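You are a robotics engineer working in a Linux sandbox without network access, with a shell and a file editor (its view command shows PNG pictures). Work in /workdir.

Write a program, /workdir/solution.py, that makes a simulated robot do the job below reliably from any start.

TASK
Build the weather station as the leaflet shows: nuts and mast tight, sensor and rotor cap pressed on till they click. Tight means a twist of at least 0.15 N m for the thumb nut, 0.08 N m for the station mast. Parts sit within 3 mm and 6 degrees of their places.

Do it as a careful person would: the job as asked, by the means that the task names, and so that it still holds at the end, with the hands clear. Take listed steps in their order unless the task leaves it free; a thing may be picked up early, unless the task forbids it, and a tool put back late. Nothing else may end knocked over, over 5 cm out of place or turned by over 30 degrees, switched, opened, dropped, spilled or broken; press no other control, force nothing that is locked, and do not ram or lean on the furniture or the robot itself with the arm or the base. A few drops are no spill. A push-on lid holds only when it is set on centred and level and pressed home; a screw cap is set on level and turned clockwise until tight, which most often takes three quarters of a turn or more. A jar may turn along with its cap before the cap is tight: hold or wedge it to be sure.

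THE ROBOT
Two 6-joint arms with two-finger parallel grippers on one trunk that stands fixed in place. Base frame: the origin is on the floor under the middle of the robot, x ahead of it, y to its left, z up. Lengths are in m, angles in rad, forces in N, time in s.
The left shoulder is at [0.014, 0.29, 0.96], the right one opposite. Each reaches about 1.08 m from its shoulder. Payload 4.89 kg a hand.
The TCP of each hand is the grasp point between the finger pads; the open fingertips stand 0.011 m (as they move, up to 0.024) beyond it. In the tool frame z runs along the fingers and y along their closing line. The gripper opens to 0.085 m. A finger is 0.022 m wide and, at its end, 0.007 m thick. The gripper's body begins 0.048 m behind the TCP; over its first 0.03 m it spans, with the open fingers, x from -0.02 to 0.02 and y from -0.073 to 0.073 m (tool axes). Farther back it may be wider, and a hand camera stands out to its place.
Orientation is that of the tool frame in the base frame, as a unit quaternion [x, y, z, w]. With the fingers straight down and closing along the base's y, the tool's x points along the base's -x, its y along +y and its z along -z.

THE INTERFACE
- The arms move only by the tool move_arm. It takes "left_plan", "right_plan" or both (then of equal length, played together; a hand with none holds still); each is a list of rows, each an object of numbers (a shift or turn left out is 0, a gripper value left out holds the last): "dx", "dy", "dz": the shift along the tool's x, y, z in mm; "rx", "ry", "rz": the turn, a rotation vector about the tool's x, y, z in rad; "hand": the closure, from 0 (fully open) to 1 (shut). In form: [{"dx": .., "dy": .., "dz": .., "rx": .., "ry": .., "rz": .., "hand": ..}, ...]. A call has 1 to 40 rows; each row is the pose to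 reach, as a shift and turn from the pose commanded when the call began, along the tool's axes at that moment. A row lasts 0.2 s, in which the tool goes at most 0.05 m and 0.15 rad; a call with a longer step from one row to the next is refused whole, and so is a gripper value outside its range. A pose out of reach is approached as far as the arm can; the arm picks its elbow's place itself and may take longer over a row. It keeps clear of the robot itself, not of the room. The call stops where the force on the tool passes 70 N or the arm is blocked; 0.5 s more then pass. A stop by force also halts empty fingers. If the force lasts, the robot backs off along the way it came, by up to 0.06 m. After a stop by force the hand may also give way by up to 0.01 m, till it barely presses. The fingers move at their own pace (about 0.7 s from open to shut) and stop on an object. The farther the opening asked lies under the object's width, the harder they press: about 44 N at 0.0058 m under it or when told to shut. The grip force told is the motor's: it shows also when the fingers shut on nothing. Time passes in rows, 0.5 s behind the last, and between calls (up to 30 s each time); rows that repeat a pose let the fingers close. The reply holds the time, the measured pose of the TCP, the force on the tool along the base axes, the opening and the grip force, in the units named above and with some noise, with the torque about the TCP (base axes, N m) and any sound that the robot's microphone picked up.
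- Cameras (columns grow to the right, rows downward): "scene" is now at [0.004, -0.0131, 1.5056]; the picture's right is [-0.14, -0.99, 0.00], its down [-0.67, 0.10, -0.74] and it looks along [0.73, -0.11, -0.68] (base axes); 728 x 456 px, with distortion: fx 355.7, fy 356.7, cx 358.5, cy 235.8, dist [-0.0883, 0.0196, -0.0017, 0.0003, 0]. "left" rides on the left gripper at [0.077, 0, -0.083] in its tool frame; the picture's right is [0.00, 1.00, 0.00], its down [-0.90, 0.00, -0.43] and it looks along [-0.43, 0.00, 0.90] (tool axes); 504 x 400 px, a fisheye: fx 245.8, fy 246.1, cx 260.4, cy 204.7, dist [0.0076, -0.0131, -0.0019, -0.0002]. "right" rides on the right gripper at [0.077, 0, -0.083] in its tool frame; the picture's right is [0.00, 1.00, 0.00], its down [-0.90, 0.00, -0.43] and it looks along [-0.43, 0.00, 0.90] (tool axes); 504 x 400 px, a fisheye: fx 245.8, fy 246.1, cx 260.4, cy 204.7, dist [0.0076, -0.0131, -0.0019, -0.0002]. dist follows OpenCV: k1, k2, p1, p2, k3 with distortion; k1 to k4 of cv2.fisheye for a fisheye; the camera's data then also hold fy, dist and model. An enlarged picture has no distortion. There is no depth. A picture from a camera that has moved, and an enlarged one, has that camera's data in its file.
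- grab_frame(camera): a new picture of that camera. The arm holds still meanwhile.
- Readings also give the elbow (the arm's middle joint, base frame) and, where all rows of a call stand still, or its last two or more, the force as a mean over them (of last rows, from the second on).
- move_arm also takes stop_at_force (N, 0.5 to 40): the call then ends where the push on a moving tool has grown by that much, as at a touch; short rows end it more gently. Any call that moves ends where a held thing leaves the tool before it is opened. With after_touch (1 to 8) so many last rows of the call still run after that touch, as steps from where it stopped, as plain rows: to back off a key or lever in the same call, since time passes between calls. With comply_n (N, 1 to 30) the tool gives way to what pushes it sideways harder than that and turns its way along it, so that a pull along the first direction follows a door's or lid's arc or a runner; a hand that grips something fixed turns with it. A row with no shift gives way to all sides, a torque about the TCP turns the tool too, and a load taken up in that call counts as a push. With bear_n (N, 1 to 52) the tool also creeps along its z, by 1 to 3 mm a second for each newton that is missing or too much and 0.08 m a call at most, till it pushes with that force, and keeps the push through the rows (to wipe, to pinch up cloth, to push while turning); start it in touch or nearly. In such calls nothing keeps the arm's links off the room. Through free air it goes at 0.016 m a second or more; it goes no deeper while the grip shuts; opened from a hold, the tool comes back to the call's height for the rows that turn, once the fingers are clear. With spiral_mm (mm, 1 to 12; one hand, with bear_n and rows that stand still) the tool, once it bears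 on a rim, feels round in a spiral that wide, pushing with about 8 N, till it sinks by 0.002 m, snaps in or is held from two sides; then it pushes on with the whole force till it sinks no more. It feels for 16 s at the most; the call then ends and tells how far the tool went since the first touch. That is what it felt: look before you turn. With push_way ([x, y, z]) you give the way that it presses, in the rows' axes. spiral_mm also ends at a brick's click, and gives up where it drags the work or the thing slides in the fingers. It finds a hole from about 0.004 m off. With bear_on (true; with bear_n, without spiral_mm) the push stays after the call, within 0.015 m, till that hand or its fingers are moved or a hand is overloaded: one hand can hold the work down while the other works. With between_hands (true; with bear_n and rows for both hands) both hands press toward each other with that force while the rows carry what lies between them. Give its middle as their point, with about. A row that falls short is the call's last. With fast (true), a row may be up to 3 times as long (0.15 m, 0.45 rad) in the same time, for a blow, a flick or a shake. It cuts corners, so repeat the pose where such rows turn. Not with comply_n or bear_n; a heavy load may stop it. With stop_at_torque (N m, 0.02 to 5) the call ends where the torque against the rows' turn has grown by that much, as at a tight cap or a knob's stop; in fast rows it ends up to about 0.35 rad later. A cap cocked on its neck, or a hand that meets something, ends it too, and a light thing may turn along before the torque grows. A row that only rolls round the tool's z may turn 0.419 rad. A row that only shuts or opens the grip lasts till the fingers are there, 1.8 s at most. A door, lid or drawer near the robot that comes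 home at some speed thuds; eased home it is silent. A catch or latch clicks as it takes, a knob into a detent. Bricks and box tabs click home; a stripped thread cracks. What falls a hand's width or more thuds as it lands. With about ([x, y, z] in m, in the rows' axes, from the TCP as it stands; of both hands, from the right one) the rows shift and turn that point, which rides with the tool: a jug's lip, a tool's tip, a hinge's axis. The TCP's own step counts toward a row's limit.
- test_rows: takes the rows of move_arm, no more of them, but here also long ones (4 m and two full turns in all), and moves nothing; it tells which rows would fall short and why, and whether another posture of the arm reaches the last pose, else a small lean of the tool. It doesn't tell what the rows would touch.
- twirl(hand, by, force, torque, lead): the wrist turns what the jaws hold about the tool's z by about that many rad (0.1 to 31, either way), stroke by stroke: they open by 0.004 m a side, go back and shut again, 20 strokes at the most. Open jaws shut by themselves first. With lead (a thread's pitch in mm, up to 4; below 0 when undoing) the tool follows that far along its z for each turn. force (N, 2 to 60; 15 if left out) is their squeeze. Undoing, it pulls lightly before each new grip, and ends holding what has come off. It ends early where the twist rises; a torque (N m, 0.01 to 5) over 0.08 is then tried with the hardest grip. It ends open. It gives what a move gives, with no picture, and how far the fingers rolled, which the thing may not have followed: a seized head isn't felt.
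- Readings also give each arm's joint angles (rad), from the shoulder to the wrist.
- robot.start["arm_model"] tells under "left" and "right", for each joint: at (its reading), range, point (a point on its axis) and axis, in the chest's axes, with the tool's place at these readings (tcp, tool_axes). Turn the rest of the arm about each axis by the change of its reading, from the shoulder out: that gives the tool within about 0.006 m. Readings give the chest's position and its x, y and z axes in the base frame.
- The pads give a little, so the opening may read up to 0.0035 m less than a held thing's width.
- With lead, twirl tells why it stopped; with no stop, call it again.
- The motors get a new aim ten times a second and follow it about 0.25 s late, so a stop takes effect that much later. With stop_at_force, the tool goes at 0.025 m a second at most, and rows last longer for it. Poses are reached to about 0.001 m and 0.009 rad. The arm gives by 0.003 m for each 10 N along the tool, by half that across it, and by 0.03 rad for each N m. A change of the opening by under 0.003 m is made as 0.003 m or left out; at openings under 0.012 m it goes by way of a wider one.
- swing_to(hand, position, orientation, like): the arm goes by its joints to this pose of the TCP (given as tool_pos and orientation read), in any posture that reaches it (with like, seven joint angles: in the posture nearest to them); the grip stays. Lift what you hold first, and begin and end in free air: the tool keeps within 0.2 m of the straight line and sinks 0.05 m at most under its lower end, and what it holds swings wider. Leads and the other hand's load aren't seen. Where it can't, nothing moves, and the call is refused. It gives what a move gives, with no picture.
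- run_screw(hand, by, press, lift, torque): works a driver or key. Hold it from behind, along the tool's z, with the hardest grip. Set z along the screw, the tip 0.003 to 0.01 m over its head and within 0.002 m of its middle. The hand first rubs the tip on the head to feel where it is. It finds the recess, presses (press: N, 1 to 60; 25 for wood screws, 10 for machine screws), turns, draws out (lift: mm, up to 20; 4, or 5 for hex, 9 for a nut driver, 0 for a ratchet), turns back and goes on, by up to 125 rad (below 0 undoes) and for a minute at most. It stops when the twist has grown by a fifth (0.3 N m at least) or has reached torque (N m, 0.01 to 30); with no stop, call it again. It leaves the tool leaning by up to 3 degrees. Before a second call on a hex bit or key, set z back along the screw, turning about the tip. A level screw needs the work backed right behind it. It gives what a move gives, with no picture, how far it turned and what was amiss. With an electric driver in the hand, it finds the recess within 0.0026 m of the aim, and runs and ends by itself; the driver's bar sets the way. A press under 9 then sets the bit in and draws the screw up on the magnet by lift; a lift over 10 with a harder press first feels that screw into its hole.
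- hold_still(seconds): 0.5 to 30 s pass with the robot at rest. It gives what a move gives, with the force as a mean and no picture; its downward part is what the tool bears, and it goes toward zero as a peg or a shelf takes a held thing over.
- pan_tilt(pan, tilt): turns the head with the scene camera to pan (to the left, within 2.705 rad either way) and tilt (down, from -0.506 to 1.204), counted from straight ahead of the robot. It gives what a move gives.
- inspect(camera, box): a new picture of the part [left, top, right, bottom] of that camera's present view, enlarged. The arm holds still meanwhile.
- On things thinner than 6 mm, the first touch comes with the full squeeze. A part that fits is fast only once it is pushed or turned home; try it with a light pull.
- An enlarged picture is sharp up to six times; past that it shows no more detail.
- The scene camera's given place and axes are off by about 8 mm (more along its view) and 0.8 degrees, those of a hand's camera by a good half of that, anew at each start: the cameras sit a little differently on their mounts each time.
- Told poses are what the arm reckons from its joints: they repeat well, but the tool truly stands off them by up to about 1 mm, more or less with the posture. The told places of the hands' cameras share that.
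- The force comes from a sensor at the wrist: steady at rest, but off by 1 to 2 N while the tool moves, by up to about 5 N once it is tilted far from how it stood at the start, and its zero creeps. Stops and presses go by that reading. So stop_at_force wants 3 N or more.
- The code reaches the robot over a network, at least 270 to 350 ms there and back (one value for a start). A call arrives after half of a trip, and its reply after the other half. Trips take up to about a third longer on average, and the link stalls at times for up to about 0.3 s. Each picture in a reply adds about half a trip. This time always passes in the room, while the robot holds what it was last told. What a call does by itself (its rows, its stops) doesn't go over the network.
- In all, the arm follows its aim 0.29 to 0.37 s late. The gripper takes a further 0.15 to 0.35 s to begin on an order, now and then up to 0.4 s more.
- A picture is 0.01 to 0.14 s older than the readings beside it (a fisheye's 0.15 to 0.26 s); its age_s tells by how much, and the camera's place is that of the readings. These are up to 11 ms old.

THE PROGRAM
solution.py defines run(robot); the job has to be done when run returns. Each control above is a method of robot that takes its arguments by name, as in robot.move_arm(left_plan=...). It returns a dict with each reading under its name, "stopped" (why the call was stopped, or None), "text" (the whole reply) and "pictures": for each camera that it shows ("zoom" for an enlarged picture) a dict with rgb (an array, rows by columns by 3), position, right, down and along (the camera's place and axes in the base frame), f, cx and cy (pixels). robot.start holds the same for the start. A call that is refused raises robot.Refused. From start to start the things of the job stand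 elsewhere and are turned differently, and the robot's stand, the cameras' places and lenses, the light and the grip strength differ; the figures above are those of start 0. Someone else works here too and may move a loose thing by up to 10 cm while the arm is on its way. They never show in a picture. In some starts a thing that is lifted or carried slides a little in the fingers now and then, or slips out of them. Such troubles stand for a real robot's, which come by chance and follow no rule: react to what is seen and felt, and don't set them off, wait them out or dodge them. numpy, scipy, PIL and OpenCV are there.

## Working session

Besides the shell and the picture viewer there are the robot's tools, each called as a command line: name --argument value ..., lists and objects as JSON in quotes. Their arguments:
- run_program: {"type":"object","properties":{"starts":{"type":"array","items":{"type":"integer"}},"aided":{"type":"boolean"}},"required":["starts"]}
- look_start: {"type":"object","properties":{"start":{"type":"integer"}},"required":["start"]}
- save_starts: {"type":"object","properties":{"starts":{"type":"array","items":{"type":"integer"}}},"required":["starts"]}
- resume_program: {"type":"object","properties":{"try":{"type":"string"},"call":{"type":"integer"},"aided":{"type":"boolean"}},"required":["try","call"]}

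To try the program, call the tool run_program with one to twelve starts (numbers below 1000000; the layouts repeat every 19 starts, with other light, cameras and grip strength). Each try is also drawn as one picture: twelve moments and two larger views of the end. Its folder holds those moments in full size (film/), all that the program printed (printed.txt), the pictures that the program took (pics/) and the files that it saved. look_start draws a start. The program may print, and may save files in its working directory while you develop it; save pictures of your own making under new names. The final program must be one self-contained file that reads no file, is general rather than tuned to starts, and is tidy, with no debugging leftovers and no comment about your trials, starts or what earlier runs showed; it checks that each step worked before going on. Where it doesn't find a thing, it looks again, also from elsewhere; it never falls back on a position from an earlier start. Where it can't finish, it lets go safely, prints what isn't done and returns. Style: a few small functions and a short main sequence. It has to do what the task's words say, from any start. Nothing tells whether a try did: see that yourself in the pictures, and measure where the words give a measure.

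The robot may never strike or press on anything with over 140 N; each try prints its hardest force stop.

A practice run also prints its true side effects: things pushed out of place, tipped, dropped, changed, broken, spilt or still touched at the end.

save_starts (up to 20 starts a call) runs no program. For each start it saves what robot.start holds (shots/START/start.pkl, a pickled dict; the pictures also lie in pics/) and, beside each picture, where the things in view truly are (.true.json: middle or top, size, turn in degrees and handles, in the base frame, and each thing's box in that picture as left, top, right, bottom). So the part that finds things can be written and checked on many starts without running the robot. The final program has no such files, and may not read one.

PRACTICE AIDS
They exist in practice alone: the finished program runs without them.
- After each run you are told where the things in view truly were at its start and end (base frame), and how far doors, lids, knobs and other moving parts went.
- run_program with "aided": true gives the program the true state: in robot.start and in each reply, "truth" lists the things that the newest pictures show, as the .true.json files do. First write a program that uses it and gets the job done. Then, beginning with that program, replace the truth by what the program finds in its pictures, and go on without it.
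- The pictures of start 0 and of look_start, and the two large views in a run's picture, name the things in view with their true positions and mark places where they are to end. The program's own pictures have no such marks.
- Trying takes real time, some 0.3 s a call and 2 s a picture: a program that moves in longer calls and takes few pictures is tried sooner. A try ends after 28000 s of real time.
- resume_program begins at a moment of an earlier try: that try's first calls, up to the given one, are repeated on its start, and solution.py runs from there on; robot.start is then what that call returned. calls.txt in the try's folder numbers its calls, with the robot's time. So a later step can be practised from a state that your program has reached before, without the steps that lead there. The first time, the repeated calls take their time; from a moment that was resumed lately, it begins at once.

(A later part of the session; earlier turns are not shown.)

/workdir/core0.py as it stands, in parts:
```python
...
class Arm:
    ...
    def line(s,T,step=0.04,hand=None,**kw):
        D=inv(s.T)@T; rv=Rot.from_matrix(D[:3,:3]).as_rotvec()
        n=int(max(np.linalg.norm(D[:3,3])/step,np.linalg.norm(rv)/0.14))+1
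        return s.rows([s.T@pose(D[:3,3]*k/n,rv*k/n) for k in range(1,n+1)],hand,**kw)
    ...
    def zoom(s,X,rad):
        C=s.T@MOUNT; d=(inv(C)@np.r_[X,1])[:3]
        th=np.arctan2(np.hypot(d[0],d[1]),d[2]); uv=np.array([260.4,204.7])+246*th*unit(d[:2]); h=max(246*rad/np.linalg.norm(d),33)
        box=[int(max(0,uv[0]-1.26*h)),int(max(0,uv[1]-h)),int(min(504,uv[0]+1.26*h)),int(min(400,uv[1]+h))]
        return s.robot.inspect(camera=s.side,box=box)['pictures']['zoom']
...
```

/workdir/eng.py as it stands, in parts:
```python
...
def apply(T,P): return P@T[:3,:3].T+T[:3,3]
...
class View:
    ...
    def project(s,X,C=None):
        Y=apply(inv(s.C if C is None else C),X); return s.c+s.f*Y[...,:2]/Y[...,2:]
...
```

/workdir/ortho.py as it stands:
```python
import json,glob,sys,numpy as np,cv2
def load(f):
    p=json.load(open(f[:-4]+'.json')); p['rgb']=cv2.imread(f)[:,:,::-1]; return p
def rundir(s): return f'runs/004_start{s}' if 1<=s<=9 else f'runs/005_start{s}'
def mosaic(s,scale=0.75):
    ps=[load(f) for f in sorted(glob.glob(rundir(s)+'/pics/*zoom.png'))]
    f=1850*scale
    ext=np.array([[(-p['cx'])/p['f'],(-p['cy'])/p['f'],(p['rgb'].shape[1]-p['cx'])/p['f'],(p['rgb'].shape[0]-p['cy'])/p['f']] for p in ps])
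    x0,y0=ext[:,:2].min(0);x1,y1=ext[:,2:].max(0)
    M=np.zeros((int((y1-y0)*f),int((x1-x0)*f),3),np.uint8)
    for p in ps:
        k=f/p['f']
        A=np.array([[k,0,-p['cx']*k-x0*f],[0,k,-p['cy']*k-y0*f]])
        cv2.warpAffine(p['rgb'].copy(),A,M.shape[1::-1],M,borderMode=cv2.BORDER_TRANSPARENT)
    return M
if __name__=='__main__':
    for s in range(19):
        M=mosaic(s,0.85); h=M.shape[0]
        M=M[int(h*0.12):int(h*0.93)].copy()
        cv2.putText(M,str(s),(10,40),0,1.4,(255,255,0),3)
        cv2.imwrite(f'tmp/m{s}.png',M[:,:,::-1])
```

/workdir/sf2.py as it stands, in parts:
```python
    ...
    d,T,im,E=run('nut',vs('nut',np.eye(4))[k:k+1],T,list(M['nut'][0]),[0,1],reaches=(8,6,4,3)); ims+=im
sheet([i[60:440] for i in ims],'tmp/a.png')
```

```bash
cd /workdir; head -6 runs/007_start0/printed.txt | cut -c1-130; cat > g.py <<'E'
from eng import *
from ortho import load
log=json.load(open('runs/007_start0/log.json')); Z=sorted(glob.glob('runs/007_start0/pics/*zoom.png')); ims=[]
for k,(l,f) in enumerate(zip(log,Z)):
    V=View(load(f)); T=np.array(l['T']); big=k in(3,5); ax=1 if k<4 else 0
    s=0.8 if big else 0.32; W=640;H=480 
    a=(np.arange(W)-W/2)*s; z=(np.arange(H)-H)*s+45
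    G=np.zeros((H,W,3)); G[...,ax]=a[None]; G[...,2]=z[:,None]
    uv=V.project(apply(T,G/1000)).astype(np.float32); im=cv2.remap(V.rgb,uv[...,0],uv[...,1],cv2.INTER_CUBIC); im=(255*(im/255.)**.6).astype(np.uint8)
    st=50 if big else 20
    for g in range(-400,400,st):
        u=int(g/s+W/2); cv2.line(im,(u,0),(u,H),(255,255,0),1) if g==0 else cv2.line(im,(u,H-12),(u,H),(255,255,0),1); cv2.putText(im,str(g),(u-10,H-15),0,.35,(255,255,255))
        v=int((g-45)/s+H); ov=im.copy(); cv2.line(ov,(0,v),(W,v),(0,255,255),1); cv2.line(ov,(u,0),(u,H),(0,255,255),1); im=cv2.addWeighted(im,.7,ov,.3,0); cv2.putText(im,str(g),(2,v-2),0,.4,(255,255,255))
    ims.append(im)
cv2.imwrite('tmp/a.png',np.vstack([np.hstack(ims[:3]),np.hstack(ims[3:6])])[:,:,::-1])
E
python3 g.py
```

```text
0.085 0.0851 [ 0.7002 -0.5501  0.751 ] [-0.6  0.1  0.1] stopped in row 24 (right hand): the force on the tool changed by as much a
0.06 0.0604 [ 0.7001 -0.5501  0.7591] [-0.6  0.6  0.6] stopped in row 16 (right hand): the force on the tool changed by as much as
0.04 0.0403 [ 0.7004 -0.5499  0.7627] [-0.6  0.2  0.1] stopped in row 12 (right hand): the force on the tool changed by as much as
0.025 0.0251 [ 0.7007 -0.5501  0.764 ] [-0.3 -0.1  0.2] stopped in row 10 (right hand): the force on the tool changed by as much a
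0.012 0.0125 [ 0.7006 -0.55    0.7644] [-0.1  0.1  0.8] stopped in row 10 (right hand): the force on the tool changed by as much a
0.0 0.0 [ 0.7    -0.5504  0.764 ] [-0.3  0.3  0.2] stopped in row 10 (right hand): the force on the tool changed by as much as was
```

View /workdir/tmp/a.png

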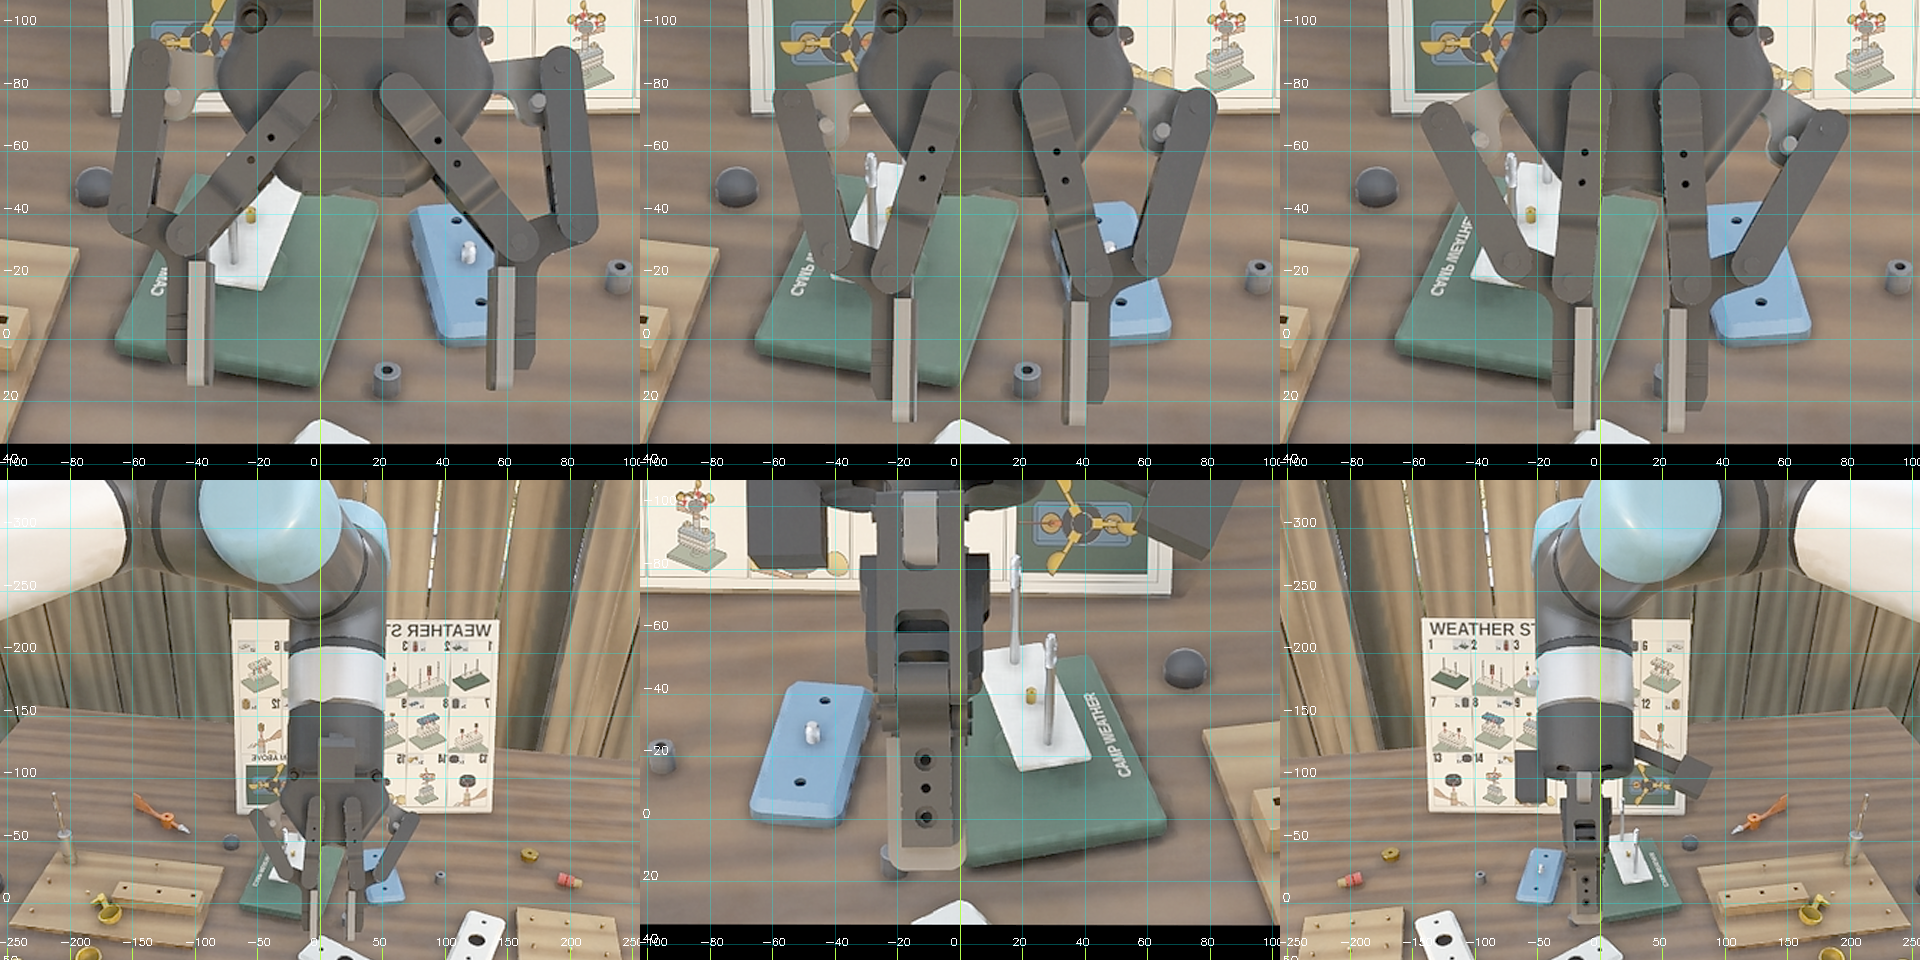

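```bash
cd /workdir && ls -la && cat core0.py
```

```text
total 80
drwxr-xr-x  7 agent agent 4096 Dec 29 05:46 .
drwxr-xr-x 22 root  root  4096 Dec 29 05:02 ..
-rw-r--r--  1 agent agent 2876 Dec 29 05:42 calib0.py
-rw-r--r--  1 agent agent 3484 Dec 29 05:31 core0.py
-rw-r--r--  1 agent agent 4053 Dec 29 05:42 eng.py
-rw-r--r--  1 agent agent 2202 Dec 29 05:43 exp.py
-rw-r--r--  1 agent agent 1116 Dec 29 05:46 g.py
-rw-r--r--  1 agent agent 3266 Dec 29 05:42 models.py
-rw-r--r--  1 agent agent  433 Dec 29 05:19 mont.py
-rw-r--r--  1 agent agent 1024 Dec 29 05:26 ortho.py
drwxr-xr-x  2 agent agent 4096 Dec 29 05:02 pics
drwxr-xr-x 25 agent agent 4096 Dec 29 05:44 runs
-rw-r--r--  1 agent agent  944 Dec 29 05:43 sf2.py
-rw-r--r--  1 agent agent 3161 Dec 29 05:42 shapefit.py
drwxr-xr-x 21 agent agent 4096 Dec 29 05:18 shots
-rw-r--r--  1 agent agent 5686 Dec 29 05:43 solution.py
drwxr-xr-x  3 agent agent 4096 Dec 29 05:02 start0
drwxr-xr-x  2 agent agent 4096 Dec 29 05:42 tmp
import numpy as np, cv2, json, time
from scipy.spatial.transform import Rotation as Rot
UP=np.array([0,0,1.])
def unit(v): return v/np.linalg.norm(v,axis=-1,keepdims=True)
def pose(p=(0,0,0),rv=(0,0,0)):
    T=np.eye(4); T[:3,:3]=Rot.from_rotvec(rv).as_matrix(); T[:3,3]=p; return T
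inv=np.linalg.inv
def down(p,yaw=0,tilt=0):
    """tool at p; yaw 0: camera toward robot; tilt>0: tool points away from the camera's side"""
    return pose(p,(0,0,yaw))@pose(rv=(0,np.pi-tilt,0))
def wrap(a): return (a+np.pi)%(2*np.pi)-np.pi
def ik(side,T):
    s=1 if side=='left' else -1
    z=T[...,:3,2]; W=T[...,:3,3]-0.242*z-np.array([0.06,0.42*s,0.96])
    d=np.hypot(W[...,0],W[...,1]); phi=np.arctan2(W[...,1],W[...,0])+s*np.arcsin(0.134/d)
    r=np.stack([np.cos(phi),np.sin(phi),0*phi],-1); n=np.cross(UP,r)
    u=unit(np.cross(z,n)); P=W-0.1*u; a,h=(P*r).sum(-1),P[...,2]
    c=(a*a+h*h-0.425**2-0.392**2)/(2*0.425*0.392)
    el=np.arccos(np.where(abs(c)<1,c,np.nan)); sh=np.arctan2(h,a)+np.arctan2(0.392*np.sin(el),0.425+0.392*np.cos(el))
    return np.stack([phi,sh,el,np.arctan2(u[...,2],(u*r).sum(-1)),np.arcsin((z*n).sum(-1)),np.arctan2(-(u*T[...,:3,1]).sum(-1),-(u*T[...,:3,0]).sum(-1))],-1)
def fk(side,q):
    s=1 if side=='left' else -1
    phi,sh,el,pitch,swing,roll=q
    T=pose([0.06,0.42*s,0.96],(0,0,phi))@pose([0.425*np.cos(sh)+0.392*np.cos(sh-el),-0.134*s,0.425*np.sin(sh)+0.392*np.sin(sh-el)],(0,-pitch,0))
    return T@pose([0.1,0,0],(swing,0,0))@pose(rv=(0,np.pi,0))@pose([0,0,0.242],(0,0,-roll))
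class Arm:
    def __init__(s,robot,side):
        s.robot,s.side=robot,side; s.read(robot.start); s.fish=robot.start['pictures'].get(side)
    def read(s,r):
        s.r=r; k=s.side+'_'
        s.T=pose(r[k+'tool_pos'],Rot.from_quat(r[k+'orientation']).as_rotvec()); s.width=r[k+'width']; s.force=np.array(r[k+'ft_force']); s.torque=np.array(r[k+'wrist_torque']); return r
    def rows(s,poses,hand=None,**kw):
        rows=[]
        for T in poses:
            D=inv(s.T)@T; rv=Rot.from_matrix(D[:3,:3]).as_rotvec()
            row=dict(zip(('dx','dy','dz','rx','ry','rz'),map(float,[*D[:3,3]*1000,*rv])))
            if hand is not None: row['hand']=hand
            rows.append(row)
        return s.read(s.robot.move_arm(**{s.side+'_plan':rows},**kw))
    def line(s,T,step=0.04,hand=None,**kw):
        D=inv(s.T)@T; rv=Rot.from_matrix(D[:3,:3]).as_rotvec()
        n=int(max(np.linalg.norm(D[:3,3])/step,np.linalg.norm(rv)/0.14))+1
        return s.rows([s.T@pose(D[:3,3]*k/n,rv*k/n) for k in range(1,n+1)],hand,**kw)
    def go(s,T,hand=None):
        q0,q1=ik(s.side,s.T),ik(s.side,T)
        assert np.isfinite(q1).all(),'reach'
        n=int(max(np.linalg.norm(T[:3,3]-s.T[:3,3])/0.04,abs(q1-q0)[[0,3,4,5]].sum()/0.13))+1
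        P=[fk(s.side,q0+(q1-q0)*k/n) for k in range(1,n+1)]
        for k,F in enumerate(P): F[:3,3]=s.T[:3,3]+(T[:3,3]-s.T[:3,3])*(k+1)/n
        for k in range(0,n,20): r=s.rows(P[k:k+20],hand)
        return r
    def grip(s,w,n=1): return s.rows([s.T]*n,float(np.clip(1-w/0.085,0,1)))
    def zoom(s,X,rad):
        C=s.T@MOUNT; d=(inv(C)@np.r_[X,1])[:3]
        th=np.arctan2(np.hypot(d[0],d[1]),d[2]); uv=np.array([260.4,204.7])+246*th*unit(d[:2]); h=max(246*rad/np.linalg.norm(d),33)
        box=[int(max(0,uv[0]-1.26*h)),int(max(0,uv[1]-h)),int(min(504,uv[0]+1.26*h)),int(min(400,uv[1]+h))]
        return s.robot.inspect(camera=s.side,box=box)['pictures']['zoom']
MOUNT=pose([0.077,0,-0.083],(0,-0.4435,0))@pose(rv=(0,0,np.pi/2))
```

```bash
cd /workdir && cat eng.py models.py && cat exp.py && ls runs tmp
```

```text
import numpy as np, cv2, json, glob
from scipy.spatial import ConvexHull
from scipy.optimize import least_squares
from scipy.spatial.transform import Rotation as Rot
exec(open('/workdir/core0.py').read().split('class Arm')[0])
def apply(T,P): return P@T[:3,:3].T+T[:3,3]
def ring(r,z,x=0,y=0,n=32):
    a=(np.arange(n)+.5)*2*np.pi/n
    return np.c_[x+r*np.cos(a),y+r*np.sin(a),np.full(n,z)]
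def lathe(*rz,x=0,y=0,n=32): return np.vstack([ring(r,z,x,y,n) for r,z in rz])
def slab(lx,ly,r,z):
    P=ring(r,z,n=16); return P+np.sign(P)*[lx/2-r,ly/2-r,0]
def box(xs,ys,zs): return np.array([(x,y,z) for x in xs for y in ys for z in zs],float)
def dome(r,h,z,n=7): return [(r*np.cos(a),z+h*np.sin(a)) for a in np.linspace(0,1.45,n)]
class Shape:
    def __init__(s,solids,marks=(),step=1.0):
        s.solids=[np.asarray(v)/1000 for v in solids]; s.planes=[]; E=[]
        for k,V in enumerate(s.solids):
            H=ConvexHull(V); s.planes.append(np.unique(H.equations.round(6),axis=0)); N=H.equations[:,:3]
            for f,(tri,nb) in enumerate(zip(H.simplices,H.neighbors)):
                E+=[(V[tri[j-1]],V[tri[j-2]],N[f],N[g],k) for j,g in enumerate(nb) if g>f and N[f]@N[g]<0.9999]
        for L in marks:
            L=L/1000; n=unit(np.cross(L[1]-L[0],L[2]-L[1]))
            E+=[(a,b,n,-n*0,-1) for a,b in zip(L,np.roll(L,1,0))]
        A,B,N1,N2,K=map(np.array,zip(*E)); ln=np.linalg.norm(B-A,axis=1); n=np.ceil(ln/step*1000).astype(int)
        i=np.repeat(np.arange(len(n)),n); t=np.concatenate([(np.arange(m)+.5)/m for m in n])
        s.P=A[i]+(B-A)[i]*t[:,None]; s.D=unit(B-A)[i]; s.N1,s.N2,s.K=N1[i],N2[i],K[i]; s.W=(ln/n)[i]*1000/step
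        s.crease=(s.N1*s.N2).sum(1)<0.87
    def hides(s,P,eye):
        out=np.zeros(len(P),bool)
        for Q in s.planes:
            a,b=P@Q[:,:3].T+Q[:,3]+5e-5,Q[:,:3]@eye+Q[:,3]
            t=a/(a-b+1e-12)
            enter=np.where((a>0),np.where(b<0,t,9),0).max(1); leave=np.where((b>0)&(a<=0),t,1).min(1)
            out|=enter<leave
        return out
    def seen(s,eye):
        v=eye-s.P; f1,f2=(v*s.N1).sum(1)>0,(v*s.N2).sum(1)>0
        i=np.flatnonzero((f1!=f2)|(f1&s.crease))
        return i[~s.hides(s.P[i],eye)]
class View:
    def __init__(s,p,E=np.eye(4)):
        s.told=np.eye(4); s.told[:3]=np.array([p['right'],p['down'],p['along'],p['position']]).T
        s.C=s.told@E; s.f,s.c=p['f'],np.array([p['cx'],p['cy']]); s.rgb=p['rgb']
        s.img=cv2.GaussianBlur(np.sqrt(s.rgb.astype(np.float32)+8),(0,0),1.0)
    def project(s,X,C=None):
        Y=apply(inv(s.C if C is None else C),X); return s.c+s.f*Y[...,:2]/Y[...,2:]
    def ray(s,uv): return unit(np.r_[(np.array(uv)-s.c)/s.f,1]@s.C[:3,:3].T)
def edges(view,shape,T,reach,others=()):
    eye=view.C[:3,3]; i=shape.seen(apply(inv(T),eye)); X=apply(T,shape.P[i])
    for sh,U in others:
        k=~sh.hides(apply(inv(U),X),apply(inv(U),eye)); i,X=i[k],X[k]
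    uv=view.project(X); t=view.project(X+shape.D[i]@T[:3,:3].T*1e-4)-uv; n=unit(t)[:,::-1]*[1,-1]
    k=(abs(uv-251.5)<245).all(1); i,uv,n,t=i[k],uv[k],n[k],t[k]
    off=np.arange(-reach-2,reach+3.); g=0
    for a in(-1,0,1):
        Q=(uv[:,None]+n[:,None]*off[:,None]+a*1.2*unit(t)[:,None]).astype(np.float32)
        g=g+cv2.remap(view.img,Q[...,0],Q[...,1],cv2.INTER_LINEAR,borderMode=cv2.BORDER_REPLICATE)/3
    g=np.linalg.norm(g[:,2:]-g[:,:-2],axis=2)
    mid=g[:,1:-1]; peak=(mid>=g[:,:-2])&(mid>=g[:,2:]); val=np.where(peak,np.minimum(mid,1.0)**.5*np.exp(-.5*(off[2:-2]/reach*1.5)**2),0)*(mid>0.12)
    j=val.argmax(1); r=np.arange(len(j)); a,b,c=g[r,j],g[r,j+1],g[r,j+2]
    d=off[2:-2][j]+np.clip(0.5*(a-c)/(a-2*b+c-1e-9),-.5,.5)
    w=shape.W[i]*np.linalg.norm(t,axis=1)/np.linalg.norm(t,axis=1).max()
    return i,uv+n*d[:,None],n,w*np.clip(b/0.6,0,1)*(val.max(1)>0),d,w
def draw(view,shape,T,others=(),sc=1):
    im=cv2.resize(view.rgb,None,fx=sc,fy=sc); i=shape.seen(apply(inv(T),view.C[:3,3]))
    for u in (view.project(apply(T,shape.P[i]))+.5)*sc-.5: cv2.circle(im,tuple(np.round(u*16).astype(int)),9,(0,255,0),-1,cv2.LINE_AA,4)
    return im
from eng import *
def plate(d,top):
    return np.vstack([slab(d['L'],d['W'],d['r'],0),slab(d['L'],d['W'],d['r'],d['h']),slab(d['L2'],d['W2'],d['r2'],d['H'])])
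M={}
M['foot']=(dict(bh=12.,dl=110.,dw=40.,dz=50.,dt=4.,rr=3.,rx=35.,rz=125.,pr=3.,pz=60.),lambda d:Shape([box((-80,80),(-60,60),(0,d['bh'])),box((-d['dl']/2,d['dl']/2),(-d['dw']/2,d['dw']/2),(d['dz']-d['dt'],d['dz'])),lathe((d['pr'],d['dz']),(d['pr'],d['pz']),n=16)]+[lathe((d['rr'],d['dz']),(d['rr'],d['rz']-2),(d['rr']-1.5,d['rz']),x=x*d['rx'],n=16) for x in(-1,1)],step=2))
M['louvre']=(dict(L=120.,W=54.,r=8.,h=8.,L2=108.,W2=42.,r2=3.,H=14.,hr=3.5,hx=35.,cr=12.),lambda d:Shape([plate(d,0)],[ring(d['hr'],d['H'],x*d['hx'],n=16) for x in(-1,1)]+[ring(d['cr'],d['H'])],step=2))
M['roof']=(dict(L=120.,W=54.,r=8.,h=8.,L2=108.,W2=42.,r2=3.,H=14.,hr=3.5,hx=35.,sr=4.,sz=26.),lambda d:Shape([plate(d,0),lathe((d['sr'],d['H']),(d['sr'],d['sz']),n=16)],[ring(d['hr'],d['H'],x*d['hx'],n=16) for x in(-1,1)],step=2))
def tube(d): return Shape([lathe((d['r'],0),(d['r'],d['h']-d['c']),(d['r']-d['c'],d['h']))],[ring(d['hr'],d['h'],n=24)])
M['spacer']=(dict(r=7.5,h=16.,c=.6,hr=3.4),tube)
M['collar']=(dict(r=8.75,h=18.,c=.8,hr=3.2),tube)
M['nut']=(dict(r=12.,h=10.,c=.8,hr=3.2),tube)
M['hub']=(dict(r=25.,h=16.,hr=3.2,sx=13.5,sw=3.3),lambda d:Shape([lathe((d['r'],0),(d['r'],d['h']),n=48)],[ring(d['hr'],d['h'],n=16)]+[ring(d['sw']*2**.5,d['h'],d['sx'],n=4)@pose(rv=(0,0,k*2*np.pi/3))[:3,:3] for k in range(3)]))
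M['cap']=(dict(r=12.,h=10.,dh=6.),lambda d:Shape([lathe((d['r'],0),*dome(d['r'],d['dh'],d['h']))],[ring(d['r']+.05,d['h'])]))
M['mast']=(dict(r=9.,h=45.,sr=3.,sz=115.),lambda d:Shape([lathe((d['r'],0),(d['r'],d['h'])),lathe((d['sr'],d['h']),(d['sr'],d['sz']-1.5),(d['sr']-1.5,d['sz']),n=16)],step=1.5))
M['sensor']=(dict(r=8.,g=12.,h=23.,r2=6.5,H=34.,c=1.,c2=1.5,hr=3.2),lambda d:Shape([lathe((d['r']-d['c'],0),(d['r'],d['c']),(d['r'],d['g']-d['c']),(d['r']-d['c'],d['g'])),lathe((d['r']-d['c'],d['g']),(d['r'],d['g']+d['c']),(d['r'],d['h']-d['c2']),(d['r']-d['c2'],d['h'])),lathe((d['r2'],d['h']),(d['r2'],d['H']-d['c']),(d['r2']-d['c'],d['H']))],[ring(d['hr'],0,n=16)[::-1]]))
X2Z=np.array([[0,0,1],[0,1,0],[-1,0,0.]]).T
def alongx(P,z): return P[:,[2,0,1]]+[0,0,z]
M['vane']=(dict(r=9.5,h=16.,hr=3.3,az=8.,ar=2.8,n0=28.,n1=48.,nr=5.,t0=-32.,t1=-62.,t2=-80.,tz=28.,tb=1.,tw=1.),lambda d:Shape([lathe((d['r'],0),(d['r'],d['h'])),alongx(lathe((d['ar'],d['t0']-4),(d['ar'],d['n0']),n=12),d['az']),alongx(lathe((d['nr'],d['n0']),(1,d['n1']),n=16),d['az']),np.array([(x,y,z) for y in(-d['tw'],d['tw']) for x,z in((d['t0'],d['az']-2),(d['t0'],d['az']+2),(d['t1'],d['tz']),(d['t2'],d['tz']),(d['t2'],d['tb']),(d['t1'],d['tb']))])],[ring(d['hr'],d['h'],n=16)],step=1.5))
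# cup: origin on the peg's axis at the block's underside, +x to the bowl, bowl open to +y
def bowl(P,d): return P[:,[1,2,0]]*[1,-1,1]+[d['bx'],d['by'],d['bz']]
M['cup']=(dict(pw=3.,pl=11.,b0=-3.5,b1=11.,bw=6.,bh=7.,aw=3.,a0=.2,a1=6.8,bx=43.,by=3.,bz=3.5,R=15.,Ri=13.5),lambda d:Shape([box((-d['pw'],d['pw']),(-d['pw'],d['pw']),(-d['pl'],0)),box((d['b0'],d['b1']),(-d['bw'],d['bw']),(0,d['bh'])),box((d['b1'],d['bx']-d['R']+.7),(-d['aw'],d['aw']),(d['a0'],d['a1'])),bowl(lathe(*dome(d['R'],d['R'],0,9)),d)],[bowl(ring(d['Ri'],0),d)]))
def run(robot):
    L,R=Arm(robot,'left'),Arm(robot,'right')
    L.go(down([0.55,0.5,1.1]))
    log=[]
    p=robot.start['pictures']['scene']; eye=np.array(p['position']); al=np.array(p['along']); dn=np.array(p['down']); rt=np.array(p['right'])
    X=eye+0.62*al
    def shot(T,box):
        r=robot.inspect(camera='scene',box=box); log.append(dict(T=R.T.tolist(),w=R.width))
    for xa in (-al,rt):
        T=np.eye(4); T[:3,:3]=np.array([xa,np.cross(dn,xa),dn]).T; T[:3,3]=X
        R.go(T)
        for w in ((0.085,0.045,0.02) if xa is not rt else (0.085,)):
            R.grip(w); shot(T,[258,130,458,255])
        shot(T,[130,0,580,280])
    json.dump(log,open('log.json','w'))
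    # fingertip height
    for w in (0.085,0.06,0.04,0.025,0.012,0.0):
        R.go(down([0.70,-0.55,0.80])); R.grip(w)
        R.line(down([0.70,-0.55,0.772]))
        r=R.line(down([0.70,-0.55,0.745]),step=0.001,stop_at_force=3)
        print(w,R.width,R.T[:3,3],R.force,r['stopped'],r['right_finger_force'])
        R.line(down([0.70,-0.55,0.79]))
    print(r['text'])
    # small moves
    G=down([0.70,-0.5,0.85],0.3); R.go(G)
    for k in range(3):
        print('err',np.round((R.T[:3,3]-G[:3,3])*1000,2),np.round(Rot.from_matrix(R.T[:3,:3]@G[:3,:3].T).as_rotvec(),4)); R.line(G)
    for k in range(5):
        R.rows([R.T@pose([0.0003,0,0])]); print('step',np.round((R.T[:3,3]-G[:3,3])*1000,2))
    for k in range(3):
        R.rows([R.T]); print('still',np.round((R.T[:3,3]-G[:3,3])*1000,2))
    # foot
    R.go(down([0.80,-0.3,0.95]),hand=0.3)
    yaw=np.radians(4.5)
    R.go(down([0.877,-0.193,0.90],yaw)); R.line(down([0.877,-0.193,0.84],yaw))
    r=R.line(down([0.877,-0.193,0.800],yaw),stop_at_force=5); print(r['text'])
    robot.inspect(camera='scene',box=[300,120,460,260]); robot.grab_frame(camera='right')
    r=R.grip(0.03); print(R.width,r['right_finger_force'],R.force)
    r=R.line(pose([0,0,0.02])@R.T,step=0.005); r=R.read(robot.hold_still(seconds=1)); print(R.width,R.force,R.torque)
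    r=R.line(pose([-0.03,-0.055,0])@R.T,step=0.02); print(r['stopped'],R.force)
    r=R.line(pose([0,0,-0.025])@R.T,step=0.003,stop_at_force=8); print(r['text'])
    R.grip(0.06); R.line(pose([0,0,0.1])@R.T)
runs:
002_start0
003_start0
004_start1
004_start2
004_start3
004_start4
004_start5
004_start6
004_start7
004_start8
004_start9
005_start0
005_start10
005_start11
005_start12
005_start13
005_start14
005_start15
005_start16
005_start17
005_start18
006_start0
007_start0

tmp:
E0.npy
a.png
b.png
c.png
m0.png
m1.png
m10.png
m11.png
m12.png
m13.png
m14.png
m15.png
m16.png
m17.png
m18.png
m2.png
m3.png
m4.png
m5.png
m6.png
m7.png
m8.png
m9.png
s0.png
s1.png
```

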